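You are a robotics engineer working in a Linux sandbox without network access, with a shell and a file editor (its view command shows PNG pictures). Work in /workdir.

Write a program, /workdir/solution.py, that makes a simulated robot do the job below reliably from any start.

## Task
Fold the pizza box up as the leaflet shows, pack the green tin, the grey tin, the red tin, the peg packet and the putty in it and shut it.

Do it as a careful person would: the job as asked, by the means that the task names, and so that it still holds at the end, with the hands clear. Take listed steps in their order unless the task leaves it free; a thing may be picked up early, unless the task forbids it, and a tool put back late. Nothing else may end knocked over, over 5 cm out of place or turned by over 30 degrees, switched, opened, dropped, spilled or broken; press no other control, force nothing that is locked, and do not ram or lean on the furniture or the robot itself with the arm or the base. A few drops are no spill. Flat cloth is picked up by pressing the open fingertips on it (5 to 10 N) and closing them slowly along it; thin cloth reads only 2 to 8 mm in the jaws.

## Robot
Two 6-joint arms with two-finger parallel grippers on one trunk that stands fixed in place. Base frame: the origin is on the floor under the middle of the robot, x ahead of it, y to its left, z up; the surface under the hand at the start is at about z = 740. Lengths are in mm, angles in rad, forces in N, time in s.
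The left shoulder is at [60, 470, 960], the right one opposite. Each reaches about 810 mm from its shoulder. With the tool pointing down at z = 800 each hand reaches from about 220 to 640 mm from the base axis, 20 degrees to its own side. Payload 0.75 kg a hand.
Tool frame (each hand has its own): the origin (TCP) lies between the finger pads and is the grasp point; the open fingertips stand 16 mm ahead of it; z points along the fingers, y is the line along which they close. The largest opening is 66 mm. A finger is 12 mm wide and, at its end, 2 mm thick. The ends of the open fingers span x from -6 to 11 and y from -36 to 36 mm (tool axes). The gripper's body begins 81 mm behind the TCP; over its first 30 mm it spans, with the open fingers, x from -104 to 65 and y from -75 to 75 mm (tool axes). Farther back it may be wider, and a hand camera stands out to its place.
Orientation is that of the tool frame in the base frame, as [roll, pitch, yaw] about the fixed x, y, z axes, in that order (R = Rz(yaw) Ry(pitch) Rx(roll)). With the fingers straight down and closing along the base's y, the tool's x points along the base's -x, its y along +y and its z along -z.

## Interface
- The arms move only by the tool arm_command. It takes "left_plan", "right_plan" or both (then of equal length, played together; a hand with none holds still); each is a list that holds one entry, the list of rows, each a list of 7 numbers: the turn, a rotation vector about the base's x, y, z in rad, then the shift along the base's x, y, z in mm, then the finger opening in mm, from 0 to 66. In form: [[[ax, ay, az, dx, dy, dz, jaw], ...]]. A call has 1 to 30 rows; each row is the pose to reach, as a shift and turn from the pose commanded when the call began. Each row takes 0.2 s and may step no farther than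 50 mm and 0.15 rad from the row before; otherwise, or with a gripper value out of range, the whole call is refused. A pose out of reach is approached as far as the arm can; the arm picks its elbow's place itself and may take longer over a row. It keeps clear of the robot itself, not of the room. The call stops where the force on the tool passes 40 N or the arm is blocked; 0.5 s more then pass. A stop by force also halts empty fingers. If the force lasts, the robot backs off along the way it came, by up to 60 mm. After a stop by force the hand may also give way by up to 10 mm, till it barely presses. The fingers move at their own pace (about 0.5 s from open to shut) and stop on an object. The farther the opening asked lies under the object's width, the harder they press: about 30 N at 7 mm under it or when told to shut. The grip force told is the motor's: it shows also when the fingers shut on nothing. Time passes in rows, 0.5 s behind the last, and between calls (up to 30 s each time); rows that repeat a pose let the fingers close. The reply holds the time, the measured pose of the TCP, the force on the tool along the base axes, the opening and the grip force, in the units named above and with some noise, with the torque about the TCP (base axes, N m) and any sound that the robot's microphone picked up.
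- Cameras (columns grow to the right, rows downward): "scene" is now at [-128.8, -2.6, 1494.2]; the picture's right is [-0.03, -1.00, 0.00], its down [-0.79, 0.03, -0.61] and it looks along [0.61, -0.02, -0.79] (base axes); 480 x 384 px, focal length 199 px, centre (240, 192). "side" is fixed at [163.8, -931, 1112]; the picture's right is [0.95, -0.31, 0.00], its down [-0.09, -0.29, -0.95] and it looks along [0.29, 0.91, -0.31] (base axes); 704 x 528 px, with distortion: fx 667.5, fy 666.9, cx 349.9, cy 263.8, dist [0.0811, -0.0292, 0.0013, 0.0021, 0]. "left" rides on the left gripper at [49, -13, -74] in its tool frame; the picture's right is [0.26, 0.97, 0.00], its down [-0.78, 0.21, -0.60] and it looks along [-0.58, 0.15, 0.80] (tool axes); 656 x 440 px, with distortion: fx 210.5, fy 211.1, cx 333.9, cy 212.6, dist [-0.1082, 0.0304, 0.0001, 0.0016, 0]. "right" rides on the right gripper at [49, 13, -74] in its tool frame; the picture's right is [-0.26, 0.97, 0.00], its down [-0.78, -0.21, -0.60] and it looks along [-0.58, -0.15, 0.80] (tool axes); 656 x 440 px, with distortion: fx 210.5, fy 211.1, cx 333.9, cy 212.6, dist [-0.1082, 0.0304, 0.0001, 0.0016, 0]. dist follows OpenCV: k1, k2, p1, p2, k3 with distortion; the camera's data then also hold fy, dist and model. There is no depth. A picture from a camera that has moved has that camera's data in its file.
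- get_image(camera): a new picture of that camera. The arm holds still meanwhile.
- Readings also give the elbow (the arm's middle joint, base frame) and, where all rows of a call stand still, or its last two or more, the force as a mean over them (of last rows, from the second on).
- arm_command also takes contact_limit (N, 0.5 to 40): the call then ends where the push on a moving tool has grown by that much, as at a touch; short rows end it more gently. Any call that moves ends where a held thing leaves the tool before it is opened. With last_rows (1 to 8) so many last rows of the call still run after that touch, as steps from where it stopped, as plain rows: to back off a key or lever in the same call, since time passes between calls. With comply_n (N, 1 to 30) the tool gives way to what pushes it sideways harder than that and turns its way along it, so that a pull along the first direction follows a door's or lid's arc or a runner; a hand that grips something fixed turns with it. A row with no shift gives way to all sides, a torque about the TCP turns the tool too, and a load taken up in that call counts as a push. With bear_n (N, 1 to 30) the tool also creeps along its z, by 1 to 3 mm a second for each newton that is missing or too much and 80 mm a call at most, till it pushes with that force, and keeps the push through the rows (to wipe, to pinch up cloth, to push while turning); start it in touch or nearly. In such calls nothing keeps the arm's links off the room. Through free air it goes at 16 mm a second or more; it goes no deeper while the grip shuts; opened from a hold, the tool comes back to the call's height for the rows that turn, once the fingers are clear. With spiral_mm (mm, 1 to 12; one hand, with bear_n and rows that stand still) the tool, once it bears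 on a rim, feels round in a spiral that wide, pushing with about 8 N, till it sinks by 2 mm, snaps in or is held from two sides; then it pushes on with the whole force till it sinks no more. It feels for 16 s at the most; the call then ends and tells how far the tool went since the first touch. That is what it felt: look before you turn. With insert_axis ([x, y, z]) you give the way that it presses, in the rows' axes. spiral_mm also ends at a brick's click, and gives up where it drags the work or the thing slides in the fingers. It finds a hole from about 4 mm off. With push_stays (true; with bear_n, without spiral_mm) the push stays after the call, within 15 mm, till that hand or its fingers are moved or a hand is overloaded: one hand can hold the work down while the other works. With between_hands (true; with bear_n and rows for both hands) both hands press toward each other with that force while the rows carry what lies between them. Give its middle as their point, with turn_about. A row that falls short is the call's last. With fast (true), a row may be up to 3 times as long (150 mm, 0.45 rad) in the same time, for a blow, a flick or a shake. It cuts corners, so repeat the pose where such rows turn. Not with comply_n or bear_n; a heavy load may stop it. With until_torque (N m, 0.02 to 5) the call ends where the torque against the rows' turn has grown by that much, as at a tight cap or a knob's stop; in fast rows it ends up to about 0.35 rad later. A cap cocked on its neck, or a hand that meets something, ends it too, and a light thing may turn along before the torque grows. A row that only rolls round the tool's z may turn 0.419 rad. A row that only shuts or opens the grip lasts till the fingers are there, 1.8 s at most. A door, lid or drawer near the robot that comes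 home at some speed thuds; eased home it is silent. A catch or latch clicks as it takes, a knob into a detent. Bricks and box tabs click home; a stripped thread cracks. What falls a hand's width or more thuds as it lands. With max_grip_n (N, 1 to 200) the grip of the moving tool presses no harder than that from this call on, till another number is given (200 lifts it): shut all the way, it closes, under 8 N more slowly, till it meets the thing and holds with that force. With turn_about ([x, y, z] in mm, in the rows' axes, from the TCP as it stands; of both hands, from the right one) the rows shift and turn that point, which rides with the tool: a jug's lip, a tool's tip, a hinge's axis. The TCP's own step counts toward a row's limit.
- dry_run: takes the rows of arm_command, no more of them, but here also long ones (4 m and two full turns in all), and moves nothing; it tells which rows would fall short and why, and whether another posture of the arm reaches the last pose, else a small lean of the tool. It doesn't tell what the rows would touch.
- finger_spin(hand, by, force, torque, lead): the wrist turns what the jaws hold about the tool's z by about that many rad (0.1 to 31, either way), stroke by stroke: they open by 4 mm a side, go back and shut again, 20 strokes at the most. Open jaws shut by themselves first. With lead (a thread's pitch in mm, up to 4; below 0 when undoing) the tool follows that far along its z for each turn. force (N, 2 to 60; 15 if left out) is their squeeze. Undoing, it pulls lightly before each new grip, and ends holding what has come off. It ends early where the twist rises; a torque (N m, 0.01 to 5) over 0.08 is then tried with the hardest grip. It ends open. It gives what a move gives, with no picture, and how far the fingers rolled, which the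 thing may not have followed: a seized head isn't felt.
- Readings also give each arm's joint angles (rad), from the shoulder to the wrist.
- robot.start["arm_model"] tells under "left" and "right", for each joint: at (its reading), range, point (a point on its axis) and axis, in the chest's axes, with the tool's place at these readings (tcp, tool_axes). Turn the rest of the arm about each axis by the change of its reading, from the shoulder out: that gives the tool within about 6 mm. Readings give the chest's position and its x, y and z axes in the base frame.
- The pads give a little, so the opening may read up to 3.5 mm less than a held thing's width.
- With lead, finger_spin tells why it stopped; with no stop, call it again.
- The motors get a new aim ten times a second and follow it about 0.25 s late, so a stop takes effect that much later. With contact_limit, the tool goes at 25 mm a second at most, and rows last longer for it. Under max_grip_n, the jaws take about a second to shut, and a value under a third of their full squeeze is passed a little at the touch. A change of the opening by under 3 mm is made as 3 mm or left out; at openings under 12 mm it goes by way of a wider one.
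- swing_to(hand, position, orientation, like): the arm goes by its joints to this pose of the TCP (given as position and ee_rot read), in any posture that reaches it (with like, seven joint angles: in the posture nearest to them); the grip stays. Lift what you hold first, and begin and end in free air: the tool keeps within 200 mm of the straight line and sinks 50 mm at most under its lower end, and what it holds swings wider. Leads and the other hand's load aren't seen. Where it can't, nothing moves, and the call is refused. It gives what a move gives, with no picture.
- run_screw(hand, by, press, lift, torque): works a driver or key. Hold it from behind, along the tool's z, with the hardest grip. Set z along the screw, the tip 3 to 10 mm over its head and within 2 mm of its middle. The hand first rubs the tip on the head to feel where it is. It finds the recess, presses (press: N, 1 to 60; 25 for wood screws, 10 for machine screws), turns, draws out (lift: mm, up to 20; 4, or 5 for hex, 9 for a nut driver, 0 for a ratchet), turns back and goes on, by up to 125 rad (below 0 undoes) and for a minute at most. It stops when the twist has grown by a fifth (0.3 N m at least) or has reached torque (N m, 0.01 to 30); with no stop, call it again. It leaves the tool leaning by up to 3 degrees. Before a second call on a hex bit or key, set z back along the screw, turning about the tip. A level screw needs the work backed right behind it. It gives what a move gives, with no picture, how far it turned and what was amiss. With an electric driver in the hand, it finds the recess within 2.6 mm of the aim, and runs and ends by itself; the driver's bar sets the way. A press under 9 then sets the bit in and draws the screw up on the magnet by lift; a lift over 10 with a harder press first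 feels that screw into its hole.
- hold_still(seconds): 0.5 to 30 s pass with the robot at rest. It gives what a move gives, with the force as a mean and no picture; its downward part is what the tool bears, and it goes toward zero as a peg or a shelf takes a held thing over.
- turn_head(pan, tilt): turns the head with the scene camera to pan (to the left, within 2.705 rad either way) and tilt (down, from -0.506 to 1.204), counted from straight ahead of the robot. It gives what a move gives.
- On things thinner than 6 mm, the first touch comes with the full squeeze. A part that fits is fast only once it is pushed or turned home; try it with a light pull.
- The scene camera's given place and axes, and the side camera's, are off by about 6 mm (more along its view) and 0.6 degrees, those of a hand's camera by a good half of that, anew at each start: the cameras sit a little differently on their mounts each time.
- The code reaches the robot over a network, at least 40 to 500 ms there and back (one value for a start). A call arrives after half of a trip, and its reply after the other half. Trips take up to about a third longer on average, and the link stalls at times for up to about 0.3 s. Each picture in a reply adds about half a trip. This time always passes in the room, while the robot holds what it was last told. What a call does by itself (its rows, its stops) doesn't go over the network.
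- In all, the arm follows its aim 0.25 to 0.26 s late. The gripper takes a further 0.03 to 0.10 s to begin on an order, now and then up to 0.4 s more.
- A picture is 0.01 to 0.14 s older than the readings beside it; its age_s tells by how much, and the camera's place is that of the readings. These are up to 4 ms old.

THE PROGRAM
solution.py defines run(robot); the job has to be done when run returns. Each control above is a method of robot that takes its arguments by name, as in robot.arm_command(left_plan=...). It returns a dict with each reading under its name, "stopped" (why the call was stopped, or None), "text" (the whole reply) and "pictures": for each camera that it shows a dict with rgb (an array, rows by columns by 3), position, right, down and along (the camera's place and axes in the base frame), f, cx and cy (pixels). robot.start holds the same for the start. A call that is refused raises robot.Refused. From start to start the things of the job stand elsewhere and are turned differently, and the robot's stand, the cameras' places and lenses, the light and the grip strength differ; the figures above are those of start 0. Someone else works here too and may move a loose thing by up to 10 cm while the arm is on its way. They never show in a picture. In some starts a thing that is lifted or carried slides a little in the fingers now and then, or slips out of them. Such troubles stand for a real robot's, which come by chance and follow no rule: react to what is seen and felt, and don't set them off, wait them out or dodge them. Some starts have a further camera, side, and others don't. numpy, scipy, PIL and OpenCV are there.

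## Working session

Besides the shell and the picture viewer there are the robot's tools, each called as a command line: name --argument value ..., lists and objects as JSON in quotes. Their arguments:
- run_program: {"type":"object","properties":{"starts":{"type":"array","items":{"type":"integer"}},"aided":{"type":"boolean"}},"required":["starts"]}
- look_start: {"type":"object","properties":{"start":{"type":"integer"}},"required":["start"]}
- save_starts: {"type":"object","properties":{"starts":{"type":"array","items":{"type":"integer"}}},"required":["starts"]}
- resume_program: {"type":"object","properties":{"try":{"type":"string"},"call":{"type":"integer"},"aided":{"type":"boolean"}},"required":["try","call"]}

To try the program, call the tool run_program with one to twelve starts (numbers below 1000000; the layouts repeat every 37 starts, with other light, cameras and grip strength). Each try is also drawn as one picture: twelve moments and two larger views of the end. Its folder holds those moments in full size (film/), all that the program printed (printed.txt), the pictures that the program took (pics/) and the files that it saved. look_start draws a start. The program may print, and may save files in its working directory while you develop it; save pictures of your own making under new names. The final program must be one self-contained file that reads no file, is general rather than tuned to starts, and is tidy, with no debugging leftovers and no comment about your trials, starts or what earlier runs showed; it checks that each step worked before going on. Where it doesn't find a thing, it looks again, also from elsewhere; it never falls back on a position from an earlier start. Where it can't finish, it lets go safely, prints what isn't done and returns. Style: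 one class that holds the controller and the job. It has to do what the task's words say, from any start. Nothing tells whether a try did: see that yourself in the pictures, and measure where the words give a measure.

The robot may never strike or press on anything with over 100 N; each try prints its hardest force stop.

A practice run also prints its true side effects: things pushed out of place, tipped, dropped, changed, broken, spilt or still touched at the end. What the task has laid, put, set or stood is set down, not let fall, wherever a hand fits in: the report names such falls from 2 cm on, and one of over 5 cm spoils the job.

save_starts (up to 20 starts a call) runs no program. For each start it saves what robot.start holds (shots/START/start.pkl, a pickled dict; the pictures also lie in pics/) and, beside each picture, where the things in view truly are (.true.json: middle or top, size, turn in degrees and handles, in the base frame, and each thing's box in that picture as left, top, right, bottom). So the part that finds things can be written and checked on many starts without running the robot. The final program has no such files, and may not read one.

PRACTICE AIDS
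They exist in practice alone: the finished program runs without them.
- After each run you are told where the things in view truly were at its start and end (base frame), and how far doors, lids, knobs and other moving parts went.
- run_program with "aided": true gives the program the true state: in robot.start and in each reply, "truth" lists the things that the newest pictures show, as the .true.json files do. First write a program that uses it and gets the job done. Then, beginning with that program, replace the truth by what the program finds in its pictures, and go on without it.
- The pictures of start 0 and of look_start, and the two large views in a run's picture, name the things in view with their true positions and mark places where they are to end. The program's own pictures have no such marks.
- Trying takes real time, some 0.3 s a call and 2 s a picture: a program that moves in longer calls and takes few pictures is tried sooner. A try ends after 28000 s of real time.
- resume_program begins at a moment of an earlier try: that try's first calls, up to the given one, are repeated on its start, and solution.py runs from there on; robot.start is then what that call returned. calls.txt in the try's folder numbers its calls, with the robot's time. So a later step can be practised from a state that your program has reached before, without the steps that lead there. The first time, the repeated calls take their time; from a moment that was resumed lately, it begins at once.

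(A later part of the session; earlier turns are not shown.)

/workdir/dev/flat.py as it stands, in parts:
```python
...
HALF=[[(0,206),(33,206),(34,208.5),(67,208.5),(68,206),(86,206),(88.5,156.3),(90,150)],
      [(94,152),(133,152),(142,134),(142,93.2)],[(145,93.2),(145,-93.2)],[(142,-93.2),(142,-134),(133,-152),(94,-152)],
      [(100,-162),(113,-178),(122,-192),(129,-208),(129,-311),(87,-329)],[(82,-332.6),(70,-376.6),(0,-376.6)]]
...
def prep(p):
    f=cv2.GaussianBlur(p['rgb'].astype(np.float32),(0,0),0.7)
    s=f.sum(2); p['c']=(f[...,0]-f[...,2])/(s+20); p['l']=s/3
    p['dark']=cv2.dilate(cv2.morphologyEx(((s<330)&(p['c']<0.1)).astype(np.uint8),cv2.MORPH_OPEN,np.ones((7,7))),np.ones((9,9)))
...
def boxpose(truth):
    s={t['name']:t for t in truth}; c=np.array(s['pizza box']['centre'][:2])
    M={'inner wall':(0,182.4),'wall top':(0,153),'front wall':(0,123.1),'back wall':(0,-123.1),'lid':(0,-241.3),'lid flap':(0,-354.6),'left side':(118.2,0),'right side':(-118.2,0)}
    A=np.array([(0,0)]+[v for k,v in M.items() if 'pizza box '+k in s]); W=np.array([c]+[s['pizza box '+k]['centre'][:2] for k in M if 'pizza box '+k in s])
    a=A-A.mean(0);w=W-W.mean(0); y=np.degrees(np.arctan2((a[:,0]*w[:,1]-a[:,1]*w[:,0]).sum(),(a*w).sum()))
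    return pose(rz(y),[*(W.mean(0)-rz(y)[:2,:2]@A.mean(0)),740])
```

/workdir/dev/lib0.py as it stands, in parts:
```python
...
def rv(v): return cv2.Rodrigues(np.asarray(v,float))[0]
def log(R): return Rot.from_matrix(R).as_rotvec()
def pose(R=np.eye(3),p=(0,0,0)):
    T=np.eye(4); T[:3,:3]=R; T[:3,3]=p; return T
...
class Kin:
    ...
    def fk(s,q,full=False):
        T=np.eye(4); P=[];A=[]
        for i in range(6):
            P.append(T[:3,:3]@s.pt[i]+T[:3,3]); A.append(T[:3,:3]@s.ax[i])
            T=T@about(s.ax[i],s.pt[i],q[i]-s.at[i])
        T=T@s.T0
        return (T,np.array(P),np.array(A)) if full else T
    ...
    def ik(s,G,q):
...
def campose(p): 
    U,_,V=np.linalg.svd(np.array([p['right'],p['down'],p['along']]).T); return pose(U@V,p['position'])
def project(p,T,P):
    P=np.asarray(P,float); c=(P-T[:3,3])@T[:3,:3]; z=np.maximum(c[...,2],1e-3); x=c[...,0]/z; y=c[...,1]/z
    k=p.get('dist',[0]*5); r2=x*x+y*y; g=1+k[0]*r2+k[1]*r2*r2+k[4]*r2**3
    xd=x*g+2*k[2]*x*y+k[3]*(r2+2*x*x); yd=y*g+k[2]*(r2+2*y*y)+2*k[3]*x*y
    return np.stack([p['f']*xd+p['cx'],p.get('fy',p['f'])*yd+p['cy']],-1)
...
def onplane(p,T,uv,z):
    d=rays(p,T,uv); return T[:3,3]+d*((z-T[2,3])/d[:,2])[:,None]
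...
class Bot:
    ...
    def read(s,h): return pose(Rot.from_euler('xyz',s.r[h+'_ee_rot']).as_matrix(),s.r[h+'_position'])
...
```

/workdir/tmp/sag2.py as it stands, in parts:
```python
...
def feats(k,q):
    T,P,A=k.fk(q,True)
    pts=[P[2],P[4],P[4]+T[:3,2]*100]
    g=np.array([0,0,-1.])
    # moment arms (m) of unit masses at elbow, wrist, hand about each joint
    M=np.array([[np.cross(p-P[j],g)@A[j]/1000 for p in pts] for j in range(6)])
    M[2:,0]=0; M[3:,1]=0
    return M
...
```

View /workdir/tmp/a.png

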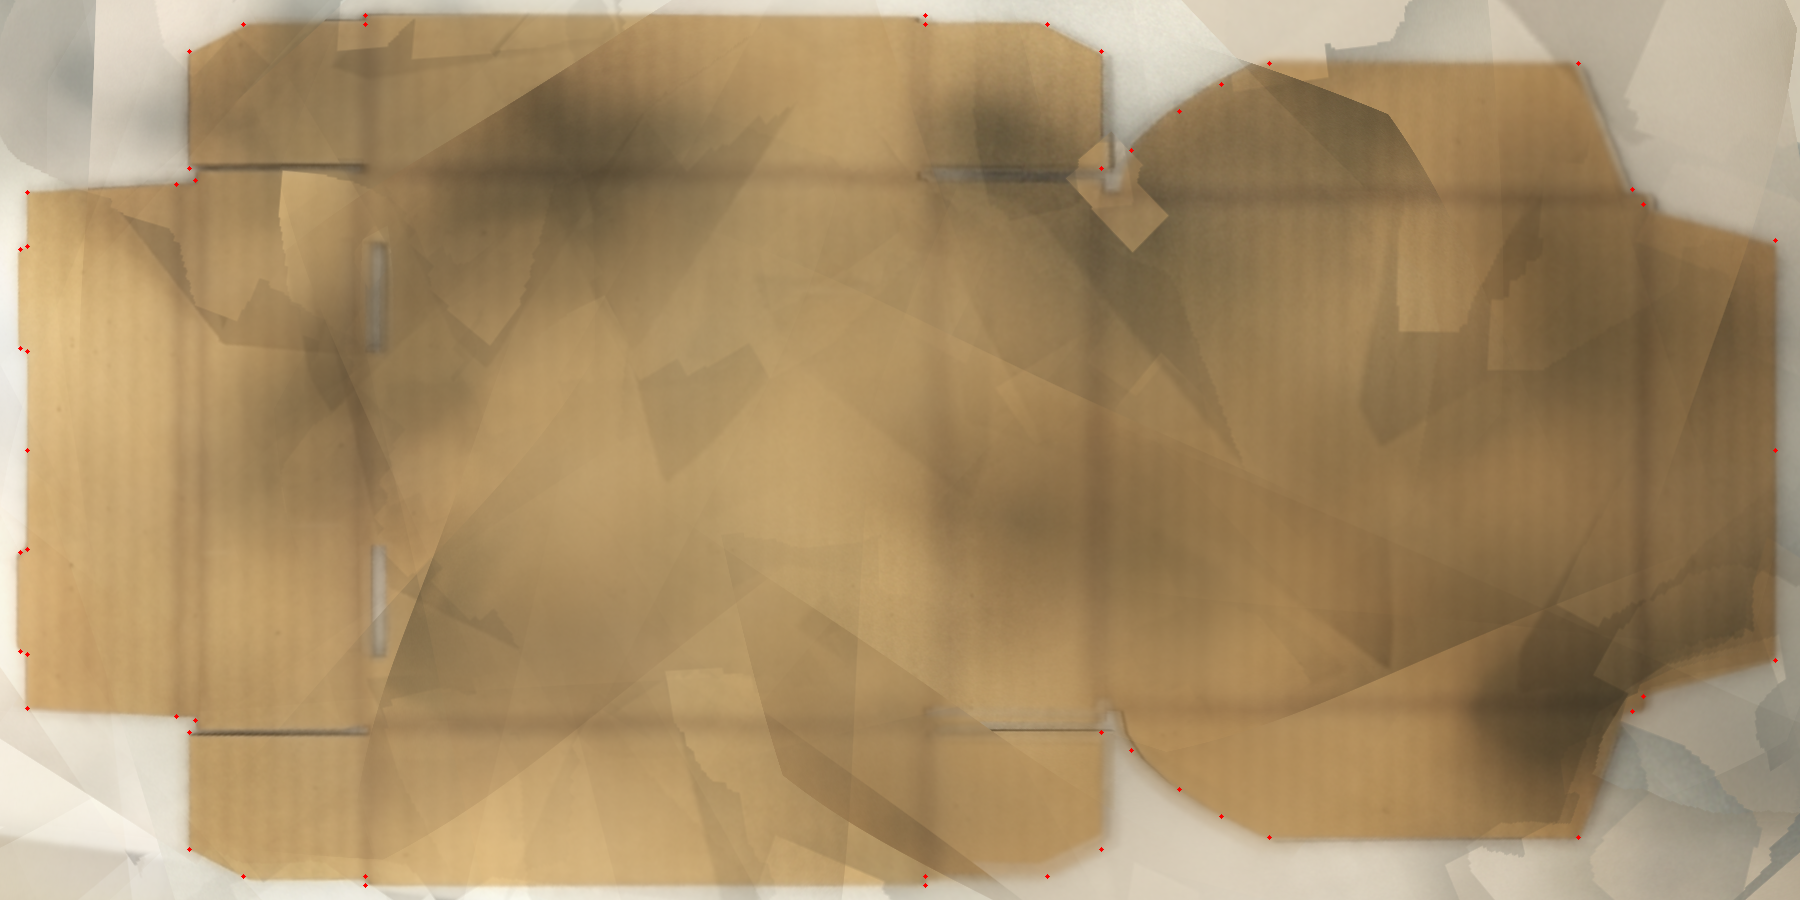

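```bash
cd /workdir; cat > tmp/cal2.py <<'E'
import sys; sys.path.insert(0,'/workdir/dev')
from flat import *
from scipy.optimize import least_squares
np.set_printoptions(suppress=True,linewidth=200,precision=1)
exec(open('tmp/sag2.py').read().split('for run')[0].split('precision=1)')[1])
out=pickle.load(open('tmp/cal.pkl','rb'))
for run in ['003_start0','003_start2']:
  L=pickle.load(open(f'runs/{run}/log.pkl','rb')); B=boxpose(L[0][1]['truth'])
  for h in('left','right'):
    k=Kin(L[0][1]['arm_model'][h],np.array([0,0,960.])); D=[]
    for rn,hh,i,T,n,md,sd in out:
        if rn!=run or hh!=h or n<70: continue
        r=L[i-1][2]; Tr=pose(Rot.from_euler('xyz',r[h+'_ee_rot']).as_matrix(),r[h+'_position']); q=k.ik(Tr,np.array(r[h+'_joint angles'])[J])[0]
        qc=k.ik(L[i-1][1][h],q)[0]; qp=np.array(L[i-3][2][h+'_joint angles'])[J]
        G=feats(k,q)@[.8,.35,1]
        D.append((q,G,np.linalg.inv(Tr)@campose(L[i][2]),T,sd,np.tanh((q-qp)/.01)))
    print(run,h,len(D),'mount sd',np.std([d[2][:3,3] for d in D],0),np.mean([d[2][:3,3] for d in D],0))
    def res(x,raw=False):
        o=[]
        for q,G,M,T,sd,dr in D:
            Tt=k.fk(q+x[:6]/1000+x[12:18]*G/1000+x[18:24]*dr/1000+x[27:33]*np.tanh(G/.005)/1000); Tt[:3,3]+=x[24:27]
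            E=Tt@M@pose(rv(x[9:12]/1000),x[6:9])
            e=np.r_[E[:3,3]-T[:3,3],log(E[:3,:3]@T[:3,:3].T)]
            o.append(e*[1,1,1,57,57,57] if raw else e/np.hypot(sd*.7,[.5]*3+[.003]*3))
        return np.array(o)
    for name,pr in dict(off=[40]*6+[3]*3+[6]*3+[.01]*21,flex=[40]*6+[3]*3+[6]*3+[50,50,50,300,300,300]+[.01]*15,base=[40]*6+[3]*3+[6]*3+[50,50,50,300,300,300]+[.01]*6+[10]*3+[.01]*6,all=[40]*6+[3]*3+[6]*3+[50,50,50,300,300,300]+[5]*6+[10]*3+[5]*6).items():
        pr=np.array(pr)
        s=least_squares(lambda y:np.r_[res(y*pr).ravel(),y],np.zeros(33),loss='soft_l1',max_nfev=8); x=s.x*pr
        print(' ',name,round(s.cost),'med',np.median(abs(res(x,True)),0).round(2).tolist(),'off',x[:6],'mnt',x[6:12],*([x[12:18],x[18:24],x[24:27],x[27:]] if name=='all' else []))
E
python3 tmp/cal2.py
```

```text
003_start0 left 22 mount sd [0.4 0.4 0.2] [ 48.6 -13.1 -74.8]
  off 118 med [0.79, 1.18, 0.68, 0.16, 0.3, 0.14] off [ 13.7  19.3 -26.9 -47.8  25.9  -5.8] mnt [-1.6  3.   2.7 -2.1 -0.1  0.5]
  flex 156 med [0.99, 2.11, 0.88, 0.17, 0.33, 0.09] off [ 13.1   9.4 -17.3 -47.4  21.4  -6.9] mnt [-0.5  1.7  1.4 -0.3  0.1  0.4]
  base 120 med [0.6, 2.29, 0.67, 0.15, 0.38, 0.12] off [ 14.3   4.5  -2.1 -45.8  15.3  -6.4] mnt [-1.1  1.5  1.4 -0.9  0.1  0.5]
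  all 119 med [0.61, 2.24, 0.8, 0.17, 0.38, 0.12] off [ 14.2   4.1  -2.4 -45.7  15.2  -6.4] mnt [-1.1  1.5  1.3 -0.9  0.1  0.5] [  0.    3.4  -2.  -15.8  -6.9  -0. ] [ 0.2  0.7  0.3  0.2  0.1 -0. ] [ 3.3 -4.1  0.5] [-0.   0.1 -0.  -0.  -0.3 -0. ]
003_start0 right 20 mount sd [0.5 0.6 0.3] [ 48.7  13.2 -75.1]
  off 201 med [2.16, 1.86, 2.84, 0.25, 0.43, 0.33] off [-17.6  10.6 -24.1   8.5  57.1 -34. ] mnt [-0.3 -1.4  0.8 -4.   3.1  1.3]
  flex 177 med [1.54, 1.76, 1.37, 0.21, 0.34, 0.38] off [-17.1  45.7 -32.3   6.4  48.9 -33.6] mnt [ 0.   0.1 -0.7 -3.1  2.7  1. ]
  base 150 med [1.18, 1.18, 1.41, 0.44, 0.22, 0.33] off [  1.5  27.9 -23.5  12.4  53.6 -18.3] mnt [ 0.5 -0.1 -0.4 -4.5  1.6  0.4]
  all 145 med [1.86, 1.26, 1.44, 0.37, 0.14, 0.28] off [  2.9  31.2 -25.5  13.4  50.2 -17.3] mnt [ 0.4  0.3 -0.7 -4.9  1.   0.1] [   0.   -36.    38.9  -31.7 -183.1    1.8] [4.9 2.3 1.3 1.6 4.1 2.6] [ 7.9 -5.7 -1.1] [-0.   0.4 -0.3 -2.5  3.9  0.1]
003_start2 left 20 mount sd [0.3 0.3 0.2] [ 48.4 -12.9 -74.5]
  off 166 med [1.46, 2.79, 0.96, 0.11, 0.36, 0.25] off [ 24.8  -5.7  13.1 -26.6 -57.2 -43.7] mnt [-2.8  2.1 -1.4  0.8 -0.4  0.9]
  flex 160 med [1.26, 2.88, 0.58, 0.15, 0.33, 0.24] off [ 24.7 -24.2  29.1 -25.  -57.6 -44.1] mnt [-2.3  1.7 -0.4  1.8 -0.3  0.9]
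  base 132 med [1.16, 1.59, 0.79, 0.16, 0.12, 0.28] off [  5.8  -6.5   9.1 -24.1 -50.5 -60.3] mnt [-2.5  3.2 -3.1  2.1  0.8  1.8]
  all 125 med [1.01, 1.55, 0.76, 0.15, 0.11, 0.21] off [  5.9 -14.1   8.1 -23.7 -47.  -62.7] mnt [-2.4  3.6 -2.9  1.7  1.4  2.6] [ -0.   12.2 -11.5 173.9  20.3  -0.7] [ 9.7  0.9 -0.3  2.   1.9 -2.8] [-9.6 -5.7 -3.2] [ 0.  -0.2  0.1 -1.6 -0.8 -0. ]
003_start2 right 22 mount sd [0.4 0.4 0.2] [ 48.5  12.7 -74.9]
  off 211 med [2.48, 1.3, 1.54, 0.33, 0.37, 0.21] off [ 18.6  10.9  -7.  -59.9   0.5 -63.5] mnt [ 2.8 -1.   2.3  2.2 -5.  -6.1]
  flex 209 med [2.33, 1.11, 1.54, 0.32, 0.38, 0.2] off [ 18.3  13.9 -13.3 -59.9  -2.6 -63.7] mnt [ 2.8 -0.9  2.   2.3 -5.  -6.3]
  base 214 med [2.24, 1.42, 1.41, 0.29, 0.31, 0.21] off [ 18.9   8.6  -5.9 -61.5   2.4 -62.6] mnt [ 2.2  0.1  0.8  0.6 -2.2 -4. ]
  all 212 med [2.34, 1.51, 1.39, 0.29, 0.3, 0.22] off [ 19.1   8.3  -5.6 -61.4   2.4 -62.5] mnt [ 2.2  0.1  0.7  0.6 -2.2 -3.9] [ -0.   -2.    0.4  29.9 -49.4   0.1] [-0.2  0.8 -0.8  0.2 -0.1 -0.3] [ 0.5  0.3 -3.1] [ 0.   0.1 -0.1 -0.7 -0.4  0. ]
```

```bash
cd /workdir; cat > tmp/cal3.py <<'E'
import sys; sys.path.insert(0,'/workdir/dev')
from flat import *
np.set_printoptions(suppress=True,linewidth=220,precision=1)
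exec(open('tmp/sag2.py').read().split('for run')[0].split('precision=1)')[1])
out=pickle.load(open('tmp/cal.pkl','rb'))
HALF[4]=[(87,-159),(98,-162),(107,-169),(116,-180),(123,-192),(129,-208),(129,-311),(87,-329)]
VX=np.array([v for ch in HALF for v in ch],float); E=[];k=0
for ch in HALF:
    E+=[(k+i,k+i+1) for i in range(len(ch)-1)]; k+=len(ch)
SA=[]
for a,b in E:
    l=np.linalg.norm(VX[a]-VX[b])
    if l>6:
        for t in np.linspace(2/l,1-2/l,int(l/3)):
            for s in(1,-1): SA.append((a,b,t,s))
SA=np.array(SA); ia=SA[:,0].astype(int); ib=SA[:,1].astype(int); tt_=SA[:,2]; ss=SA[:,3]
def pts(VX):
    P=VX[ia]*(1-tt_[:,None])+VX[ib]*tt_[:,None]; d=VX[ib]-VX[ia]; d/=np.linalg.norm(d,axis=1)[:,None]
    return np.c_[P[:,0]*ss,P[:,1],0*ss],np.c_[-ss*d[:,1],d[:,0],0*ss]
def observe(p,T,B,VX,R=3):
    P0,N0=pts(VX); P=P0@B[:3,:3].T+B[:3,3]; N=N0@B[:3,:3].T
    dz=np.where(((T[:3,3]-P)*N).sum(1)>0,0.,2.8); P[:,2]+=dz
    c=(P-T[:3,3])@T[:3,:3]; uv=project(p,T,P); tg=project(p,T,P+np.cross(N,[0,0,1]))-uv; n=np.c_[tg[:,1],-tg[:,0]]; n/=np.linalg.norm(n,axis=1)[:,None]+1e-12
    n*=np.sign(((project(p,T,P+N)-uv)*n).sum(1))[:,None]; H,W=p['c'].shape
    idx=np.where((c[:,2]>0.4*np.linalg.norm(c,axis=1))&(uv[:,0]>6)&(uv[:,0]<W-7)&(uv[:,1]>6)&(uv[:,1]<H-7))[0]
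    uv,n=uv[idx],n[idx]
    t=np.arange(-R-3,R+3.01,.5); S=uv[:,None]+n[:,None]*t[:,None]
    pr=map_coordinates(p['c'],[S[...,1],S[...,0]],order=1,mode='nearest'); dk=map_coordinates(p['dark'],[S[...,1],S[...,0]],order=0,cval=1)
    g=(pr[:,:-4]-pr[:,4:])*(1-dk[:,2:-2]); tt=t[2:-2]
    i=np.argmax(g[:,3:-3]*np.exp(-.5*(tt[3:-3]/R)**2),1)+3; a=np.arange(len(i))
    w=np.stack([np.maximum(g[a,i+k]-.4*g[a,i],0) for k in range(-3,4)],1); off=tt[i]+.5*(w@np.arange(-3,4))/(w.sum(1)+1e-9)
    ok=g[a,i]>0.035
    return idx[ok],(uv+n*off[:,None])[ok],n[ok],dz[idx[ok]]
G=[]
for run in ['003_start0','003_start2']:
  L=pickle.load(open(f'runs/{run}/log.pkl','rb')); st=L[0][1]; B=boxpose(st['truth'])
  for h in('left','right'):
    k=Kin(st['arm_model'][h],np.array([0,0,960.])); D=[]
    M=np.linalg.inv(pose(Rot.from_euler('xyz',st[h+'_ee_rot']).as_matrix(),st[h+'_position']))@campose(json.load(open(f'runs/{run}/pics/000_{h}.json')))
    print(M[:3].round(3).tolist())
    for rn,hh,i,T,n,md,sd in out:
        if rn!=run or hh!=h or n<70: continue
        p=L[i][2]; prep(p); r=L[i-1][2]; q=k.ik(campose(p)@np.linalg.inv(M),np.array(r[h+'_joint angles'])[J])[0]; qp=np.array(L[i-3][2][h+'_joint angles'])[J]
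        o=observe(p,T,B,VX); D.append((q,feats(k,q)@[.8,.35,1],np.tanh((q-qp)/.01),{a:b for a,b in p.items() if a not in('rgb','c','l','dark')},o))
    G.append((run,h,k,M,B,D))
def cam(k,M,d,x):
    q,g,dr=d[:3]
    Tt=k.fk(q+x[:6]/1000+x[12:18]*g/1000+x[18:24]*dr/1000+x[27:33]*np.tanh(g/.005)/1000); Tt[:3,3]+=x[24:27]
    return Tt@pose(rv(x[33:36]/1000))@M@pose(rv(x[9:12]/1000),x[6:9])
def lens(p,x): return dict(p,f=p['f']+x[36],fy=p['fy']+x[36],cx=p['cx']+x[37],cy=p['cy']+x[38])
def upd(T,x): return pose(rv(x[3:])@T[:3,:3],T[:3,3]+x[:3])
NX=39;z=.01
base=[40]*6+[3]*3+[6]*3
models=dict(off=base+[z]*27,flex=base+[50,50,50,300,300,300]+[z]*21,flexbase=base+[50,50,50,300,300,300]+[z]*6+[10]*3+[z]*12,lash=base+[z]*6+[5]*6+[z]*3+[5]*6+[z]*6,tool=base+[z]*21+[30]*3+[z]*3,lens=base+[z]*24+[3]*3,all=base+[50,50,50,300,300,300]+[5]*6+[10]*3+[5]*6+[30]*3+[3]*3)
for name,pr in models.items():
    pr=np.array(pr); X=np.zeros((4,NX)); V=VX.copy(); nv=V.size
    for it in range(14):
        Hs=np.diag(np.r_[np.tile(1/pr**2,4),np.ones(nv)/.3**2]); gr=Hs@np.r_[X.ravel(),(V-VX).ravel()]; P0,_=pts(V); rs=[]
        for gi,(run,h,k,M,B,D) in enumerate(G):
            rr=[]
            for d in D:
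                idx,obs,n,dz=d[4]; P=P0[idx]@B[:3,:3].T+B[:3,3]; P[:,2]+=dz; T=cam(k,M,d,X[gi]); pl=lens(d[3],X[gi])
                res=lambda T,P=P,pl=pl:((project(pl,T,P)-obs)*n).sum(1)
                r=res(T); Jc=np.stack([(res(upd(T,np.eye(6)[j]*1e-4))-r)/1e-4 for j in range(6)],1)
                if it in(0,3):
                    K=[]
                    for j in range(NX):
                        T2=cam(k,M,d,X[gi]+np.eye(NX)[j]*.1); K.append(np.r_[T2[:3,3]-T[:3,3],cv2.Rodrigues(T2[:3,:3]@T[:3,:3].T)[0].ravel()*0+log(T2[:3,:3]@T[:3,:3].T)]/.1)
                    d[3]['K']=np.array(K).T
                Jx=Jc@d[3]['K']
                for j in(36,37,38): Jx[:,j]=(res(T,P,lens(d[3],X[gi]+np.eye(NX)[j]*.1))-r)/.1
                Jv=np.zeros((len(r),nv)); a=np.arange(len(r)); du=-(Jc[:,:3]@B[:3,0])*ss[idx]; dv=-(Jc[:,:3]@B[:3,1])
                for ii,ww in((ia,1-tt_),(ib,tt_)): Jv[a,2*ii[idx]]+=du*ww[idx]; Jv[a,2*ii[idx]+1]+=dv*ww[idx]
                Jm=np.c_[Jx,Jv]; ix=np.r_[gi*NX+np.arange(NX),4*NX+np.arange(nv)]; w=1/(1+(r/max(1,30/2**it))**2)
                Hs[np.ix_(ix,ix)]+=Jm.T@(Jm*w[:,None]); gr[ix]+=Jm.T@(r*w); rr.append(r)
            rs.append(np.median(abs(np.concatenate(rr))))
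        dx=-np.linalg.solve(Hs,gr); X+=dx[:4*NX].reshape(4,NX); V+=dx[4*NX:].reshape(-1,2)
    print(name,np.round(rs,2).tolist())
    if name in('off','flex','all'):
        for x in X: print('  off',x[:6],'mnt',x[6:12],*(['flex',x[12:18]] if name!='off' else []),*(['dir',x[18:24],'base',x[24:27],'sgn',x[27:33],'tool',x[33:36],'lens',x[36:]] if name=='all' else []))
print(V.round(1).tolist())
E
time python3 tmp/cal3.py
```

```text
[[0.256, -0.776, -0.577, 49.048], [0.967, 0.206, 0.152, -12.752], [0.001, -0.596, 0.803, -74.909]]
[[-0.256, -0.775, -0.577, 49.057], [0.967, -0.206, -0.152, 12.676], [-0.001, -0.597, 0.802, -75.218]]
[[0.256, -0.775, -0.577, 48.375], [0.967, 0.205, 0.152, -13.112], [0.0, -0.597, 0.802, -74.738]]
[[-0.257, -0.774, -0.578, 48.551], [0.966, -0.205, -0.155, 12.591], [0.001, -0.598, 0.801, -75.133]]
off [0.32, 0.83, 0.7, 0.26]
  off [ 11.3  11.5 -16.7 -47.6  21.8  -6.9] mnt [-2.7  2.1  4.8 -4.1  0.1  1. ]
  off [-20.2  19.1 -31.7  13.2  63.5 -37. ] mnt [-0.1 -0.3 -1.  -2.3  5.6  3.1]
  off [ 28.5 -13.1  19.2 -29.8 -58.9 -40.5] mnt [-3.5  1.9  2.3  0.5  2.5  3.9]
  off [ 22.    9.2  -6.8 -67.6   3.  -61.2] mnt [ 0.8 -2.8  2.  -3.1 -0.5 -2.3]
flex [0.25, 0.41, 0.52, 0.26]
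  off [ 11.5  28.  -22.3 -48.7  23.3  -6.5] mnt [-2.3  3.   3.1 -4.9 -1.2 -0.2] flex [  0.  -11.7   2.6 -83.3 -10.7 -13.8]
  off [-17.1  48.6 -53.5  12.5  61.8 -33.7] mnt [ 1.5 -0.4 -3.6 -7.2  1.9  0.1] flex [  0.  -28.4  44.6 -93.6 -47.9  -3.7]
  off [ 27.7 -42.7  43.7 -27.2 -62.8 -40.3] mnt [-1.8 -0.1  4.7  4.  -2.3 -0.1] flex [  0.   18.8 -35.3 182.4  42.2 -36.5]
  off [ 23.   14.3  -8.4 -67.5   4.3 -59.9] mnt [ 0.9 -2.6  1.6 -2.9 -0.6 -2.3] flex [  0.   -3.9  -4.5  -4.1  -5.2 -48.3]
flexbase [0.18, 0.25, 0.22, 0.17]
lash [0.31, 0.58, 0.53, 0.25]
tool [0.32, 0.83, 0.7, 0.26]
lens [0.32, 0.78, 0.61, 0.25]
all [0.15, 0.2, 0.2, 0.15]
  off [ 16.3   2.5  -3.5 -46.9  22.   -2. ] mnt [-2.9  2.1  4.7 -0.9 -1.1  0. ] flex [  0.    0.1   3.   -6.2 -41.4 -13.3] dir [-0.6  0.  -0.1 -0.5  0.1 -0.7] base [ 5.  -2.3 -1.3] sgn [ 0.   0.  -0.1 -0.2  0.6 -0.7] tool [-1.  -1.6  1.1] lens [-0.7 -0.3 -0.8]
  off [ -6.1 -13.2  -2.7  18.2  59.7 -17.2] mnt [ 1.4 -0.7 -0.6  0.1  0.7 -0.3] flex [  0.    6.5   3.4  23.7 -19.1  -7.2] dir [-0.8  0.3  0.1 -0.6 -0.7 -1.3] base [10.9 -0.5 -4.5] sgn [ 0.  -0.2 -0.  -0.4  0.5 -0.4] tool [ 0.7 -4.4 -9.7] lens [-0.3 -0.5  0. ]
  off [ 12.5   2.4  -4.9 -36.  -61.9 -33.5] mnt [-2.1  2.9  0.2 -0.9 -1.3  0.5] flex [  0.   -3.2   8.8  77.7 -13.8  18.3] dir [ 1.   0.3 -1.1  0.9 -7.9  0.1] base [-12.2  -2.1  -1.7] sgn [ 0.   0.  -0.1 -1.2 -0.5  1. ] tool [ 2.8  3.  18.8] lens [-0.2 -0.6 -0.2]
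  off [ 19.1   5.9  -5.3 -69.2   1.9 -40.2] mnt [ 0.2 -2.1  2.   0.7  0.5 -0.8] flex [  0.    0.6   2.4 -27.  -15.    5.6] dir [-0.9  0.4 -0.7 -0.1 -2.3  0.1] base [-0.6  2.9 -1.3] sgn [ 0.   0.1 -0.1  0.6  0.   0.3] tool [  1.9  -0.6 -22.6] lens [-0.5 -0.4 -0.4]
[[-0.0, 206.0], [33.0, 206.1], [34.0, 209.0], [67.0, 209.0], [68.0, 206.1], [85.7, 206.0], [88.2, 156.1], [88.9, 149.7], [94.0, 151.7], [132.2, 151.7], [142.0, 133.2], [142.2, 93.2], [144.1, 93.2], [144.1, -93.2], [142.2, -93.2], [142.1, -134.0], [132.5, -153.6], [94.0, -153.6], [87.3, -157.9], [98.4, -161.1], [107.6, -168.4], [116.6, -179.6], [123.9, -191.6], [131.4, -207.7], [131.3, -309.6], [86.4, -327.5], [82.1, -332.6], [70.0, -377.9], [-0.0, -377.9]]
real	0m18.072s
user	0m34.636s
sys	0m0.181s
```

```bash
cd /workdir; cat > tmp/sag3.py <<'E'
import pickle,glob,numpy as np
from scipy.optimize import least_squares
np.set_printoptions(suppress=True,linewidth=200,precision=2)
D=[pickle.load(open(f,'rb')) for f in sorted(glob.glob('tmp/sag_*.pkl'))]
def data(D,j):
    o=[]
    for Q,C,M,K in D:
        G=M[:,j]@[.8,.35,1]
        for i in range(2,len(Q)):
            o.append((Q[i-1,j],C[i-1,j],C[i,j],G[i-1],G[i],Q[i,j],1.0 if K[i]=='hold' else .2*int(K[i][5:]),0 if K[i]=='hold' else .5))
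    return np.array(o).T
def sim(p,d):
    q,c0,c1,g0,g1,q1,T,W=d; q=q.copy()
    for t in np.arange(-.3,2.3,.02):
        a=np.clip((t-.13)/T,0,1); g=g0+(g1-g0)*a; e=c0+(c1-c0)*a+p[0]*g-q; f=p[1]+p[2]*abs(g)
        q+=(t<T+W)*(e-np.clip(e,-f,f))*(1-np.exp(-.02/abs(p[3])))
    return q-q1
for j in range(6):
    d=data(D,j); s=least_squares(lambda p:np.r_[sim(p,d),p*.02],[20,3,5,.2],loss='soft_l1'); r=sim(s.x,d)
    print(j,s.x,'rms',r.std().round(2),'med',np.median(abs(r)).round(2),[ (np.median(sim(s.x,data([x],j))).round(1).item(),np.median(sim(s.x,data([x],j))*np.sign(data([x],j)[2]-data([x],j)[1])).round(1).item()) for x in D])
    v=(d[2]-d[1])/d[6]; e=(d[5]-d[2]-s.x[0]*d[4])*-np.sign(v)
    print('   lag by speed',[(lo,e[(abs(v)>lo)&(abs(v)<=hi)].mean().round(1).item(),e[(abs(v)>lo)&(abs(v)<=hi)].std().round(1).item()) for lo,hi in((1,10),(10,25),(25,50),(50,100),(100,400))])
E
python3 tmp/sag3.py
cat > tmp/tips.py <<'E'
import sys; sys.path.insert(0,'/workdir/dev')
from lib0 import *
L=pickle.load(open('runs/003_start0/log.pkl','rb'))
P=[e for e in L if e[0]=='pic']
ims=[]
for h in('left','right'):
    for jaw in(66,30,0):
        S=[e[2]['rgb'] for e in P if e[1]==h and e[4][h]==jaw]
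        m=np.percentile(np.array(S),80,axis=0)[130:230,230:430]
        ims.append(cv2.resize((255*(m/255)**.6).astype(np.uint8),None,fx=2.5,fy=2.5,interpolation=cv2.INTER_CUBIC))
cv2.imwrite('tmp/a.png',np.vstack([np.hstack(ims[:3]),np.hstack(ims[3:])])[:,:,::-1])
E
python3 tmp/tips.py
```

```text
0 [ 0.    4.94 -0.   -0.  ] rms 1.81 med 0.99 [(0.3, -0.4), (-0.3, -0.2), (-0.2, -0.5), (0.3, 0.5), (-0.2, 0.0), (-0.1, -0.1)]
   lag by speed [(1, 2.7, 2.9), (10, 4.6, 2.1), (25, 5.2, 1.9), (50, 4.9, 2.0), (100, 3.5, 2.5)]
1 [24.76  1.21 14.47  0.09] rms 2.19 med 1.26 [(0.2, -0.0), (0.2, -0.2), (-0.7, -0.0), (0.7, 0.3), (0.0, 0.0), (-0.2, -0.2)]
   lag by speed [(1, 4.2, 7.5), (10, 9.1, 4.0), (25, 10.3, 3.3), (50, 11.6, 2.7), (100, 11.3, 3.4)]
2 [26.3   5.98  3.67  0.1 ] rms 3.51 med 2.06 [(-0.5, -0.1), (-1.2, -0.4), (1.3, -0.1), (-0.1, 0.7), (0.3, -0.4), (-0.1, -0.8)]
   lag by speed [(1, 3.2, 3.5), (10, 6.7, 3.4), (25, 7.4, 3.7), (50, 7.6, 4.2), (100, 7.9, 4.3)]
3 [73.78  2.2   9.38  0.13] rms 2.23 med 1.44 [(0.2, 0.0), (0.5, 0.0), (0.1, 0.1), (0.6, -0.0), (0.8, -0.2), (0.4, -0.1)]
   lag by speed [(1, 0.8, 2.4), (10, 2.7, 2.4), (25, 2.4, 2.2), (50, 2.9, 2.5), (100, 3.8, 2.2)]
4 [48.92  1.99  9.1   0.12] rms 3.29 med 2.06 [(0.7, -0.4), (0.1, -0.2), (-0.8, -0.4), (-0.6, 0.0), (-0.5, -0.3), (0.5, -0.5)]
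   lag by speed [(1, -0.1, 3.1), (10, 1.6, 3.5), (25, 2.2, 3.0), (50, 2.5, 3.3), (100, 3.3, 3.6)]
5 [3.42 5.01 0.07 0.12] rms 2.98 med 1.95 [(0.3, 0.1), (-0.6, -0.7), (0.4, -0.7), (1.4, 0.3), (-0.2, 0.3), (0.3, -0.2)]
   lag by speed [(1, 1.9, 2.8), (10, 4.1, 3.3), (25, 5.4, 3.0), (50, 5.3, 3.3), (100, 6.1, 3.1)]/workdir/tmp/sag3.py:16: RuntimeWarning: divide by zero encountered in scalar divide
  q+=(t<T+W)*(e-np.clip(e,-f,f))*(1-np.exp(-.02/abs(p[3])))
```

View /workdir/tmp/a.png

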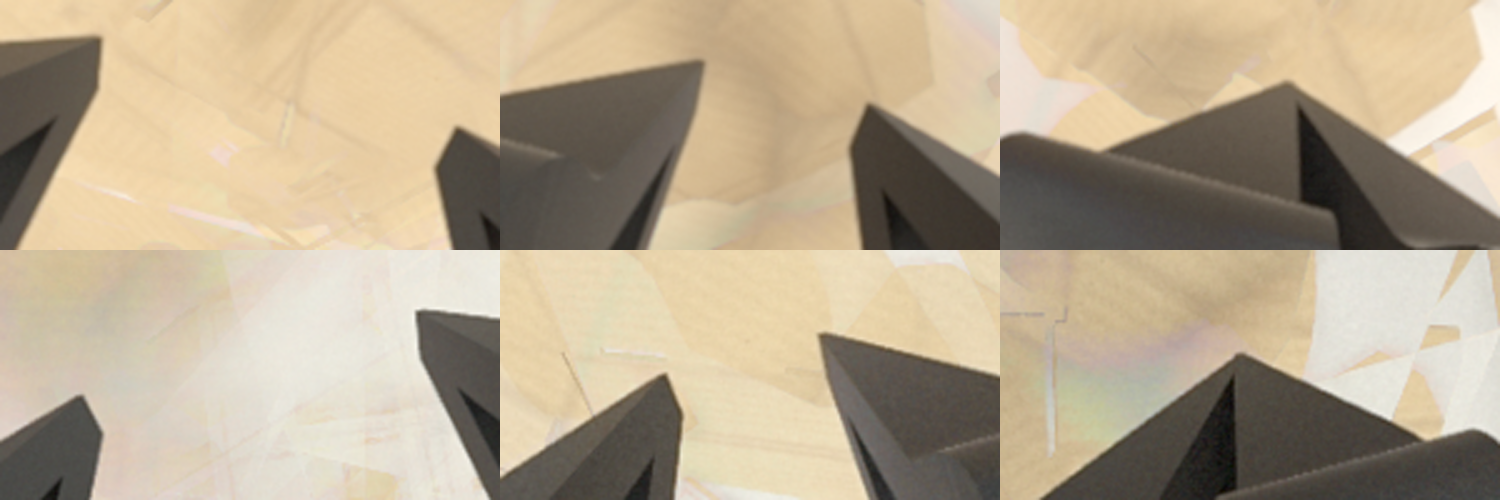

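```bash
cd /workdir; cat > tmp/tips2.py <<'E'
import sys; sys.path.insert(0,'/workdir/dev')
from lib0 import *
from scipy.optimize import least_squares
np.set_printoptions(suppress=True,linewidth=200,precision=3)
Ms={'left':[],'right':[]};S=[]
for i in range(20):
    st=pickle.load(open(f'shots/{i}/start.pkl','rb')); S.append(st)
    for h in Ms: Ms[h].append(np.linalg.inv(pose(Rot.from_euler('xyz',st[h+'_ee_rot']).as_matrix(),st[h+'_position']))@campose(st['pictures'][h]))
    if i<6: print([(c,p['rgb'].shape[:2],p['f'],p['cx'],p['cy'],p.get('dist',[0])[0]) for c,p in st['pictures'].items() if c!='right'])
M={h:np.mean(Ms[h],0) for h in Ms}
for h in M: print(M[h][:3],np.std(Ms[h],0)[:3,3])
def tips(p,g,Mh):
    o=[]
    for s in(-1,1):
        uv=project(p,Mh,np.array([7,33*s,16.])); x0,y0=(uv-25).astype(int)
        w=cv2.resize(g[y0:y0+50,x0:x0+50].astype(np.float32),None,fx=4,fy=4,interpolation=cv2.INTER_CUBIC)
        lo,hi=np.percentile(w,[5,70])
        if np.percentile(w[:30],2)<(lo+hi)/2+10: return None
        ys,xs=np.nonzero(w<(lo+hi)/2); k=np.argmin(ys+.5*s*xs); o.append([x0+(xs[k]-1.5)/4,y0+(ys[k]-1.5)/4])
    return np.array(o)
def solve(p,t,Mh): return least_squares(lambda x:(project(p,Mh,np.array([[x[0],x[1]-33.3,x[2]],[x[0],x[1]+33.3,x[2]]]))-t).ravel(),[7,0,16.])
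R=[]
for st in S:
    for h in M:
        p=st['pictures'][h]; t=tips(p,p['rgb'].max(2),M[h])
        if t is not None: s=solve(p,t,M[h]); R.append([*s.x,s.cost])
R=np.array(R); print(len(R),R.mean(0),np.median(R,0),R.std(0))
mn={('003_start0','left'):[-2.9,2.1,4.7],('003_start0','right'):[1.4,-.7,-.6],('003_start2','left'):[-2.1,2.9,.2],('003_start2','right'):[.2,-2.1,2]}
for (run,h),m in mn.items():
    P=[e[2] for e in pickle.load(open(f'runs/{run}/log.pkl','rb')) if e[0]=='pic' and e[1]==h and e[4][h]==66]
    t=tips(P[0],np.percentile([p['rgb'].max(2) for p in P],80,axis=0),M[h]); s=solve(P[0],t,M[h]@pose(p=m)); print(s.x,s.cost)
# stand
for i in(0,2):
    p=S[i]['pictures']['side'];s=S[i]['pictures']['scene']
    e=[]
    g=s['rgb'].max(2).astype(float)
    for x in range(110,330,10):
        ys=np.arange(215,270); d=g[ys-1,x]-g[ys+1,x]; k=np.argmax(d*(g[ys+3,x]<110)); e.append([x,(ys[k-1:k+2]*d[k-1:k+2]).sum()/d[k-1:k+2].sum()])
    print(s['position'],[np.median(onplane(s,campose(s),e,z)[:,0]) for z in(820,833,845)])
E
python3 tmp/tips2.py
```

```text
[('scene', (384, 480), 199.1, 240.0, 192.0, 0), ('left', (440, 656), 210.5, 333.9, 212.6, np.float64(-0.1082)), ('side', (528, 704), 667.5, 349.9, 263.8, np.float64(0.0811))]
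[('scene', (384, 480), 207.8, 240.0, 192.0, 0), ('left', (440, 656), 210.5, 333.9, 212.6, np.float64(-0.1082)), ('side', (528, 704), 641.5, 349.9, 263.8, np.float64(0.0811))]
[('scene', (384, 480), 221.2, 240.0, 192.0, 0), ('left', (440, 656), 210.5, 333.9, 212.6, np.float64(-0.1082)), ('side', (528, 704), 623.2, 349.9, 263.8, np.float64(0.0811))]
[('scene', (384, 480), 233.9, 240.0, 192.0, 0), ('left', (440, 656), 210.5, 333.9, 212.6, np.float64(-0.1082)), ('side', (528, 704), 654.1, 349.9, 263.8, np.float64(0.0811))]
[('scene', (384, 480), 226.4, 240.0, 192.0, 0), ('left', (440, 656), 210.5, 333.9, 212.6, np.float64(-0.1082)), ('side', (528, 704), 694.3, 349.9, 263.8, np.float64(0.0811))]
[('scene', (384, 480), 224.2, 240.0, 192.0, 0), ('left', (440, 656), 210.5, 333.9, 212.6, np.float64(-0.1082)), ('side', (528, 704), 673.7, 349.9, 263.8, np.float64(0.0811))]
[[  0.256  -0.776  -0.577  48.704]
 [  0.967   0.206   0.153 -12.834]
 [  0.     -0.597   0.802 -74.687]] [0.364 0.282 0.217]
[[ -0.256  -0.775  -0.577  48.722]
 [  0.967  -0.205  -0.153  12.907]
 [  0.     -0.597   0.802 -75.063]] [0.38  0.371 0.206]
26 [ 6.848 -0.695 20.784 24.384] [ 8.211 -0.661 16.389  0.189] [ 6.94   3.396 12.471 44.017]
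[ 8.433 -0.249 15.46 ] 0.015099744100558317
[ 8.012 -0.242 16.283] 0.40865613707732606
[ 8.253 -0.293 14.793] 0.0028702187540708087
[ 8.46   0.343 14.566] 0.18693266244582596
[-128.8   -2.6 1494.2] [np.float64(184.18039096708418), np.float64(178.14546797305854), np.float64(172.57476982472718)]
[-127.2    4.2 1496.6] [np.float64(nan), np.float64(nan), np.float64(nan)]/workdir/tmp/tips2.py:38: RuntimeWarning: invalid value encountered in scalar divide
  ys=np.arange(215,270); d=g[ys-1,x]-g[ys+1,x]; k=np.argmax(d*(g[ys+3,x]<110)); e.append([x,(ys[k-1:k+2]*d[k-1:k+2]).sum()/d[k-1:k+2].sum()])
```

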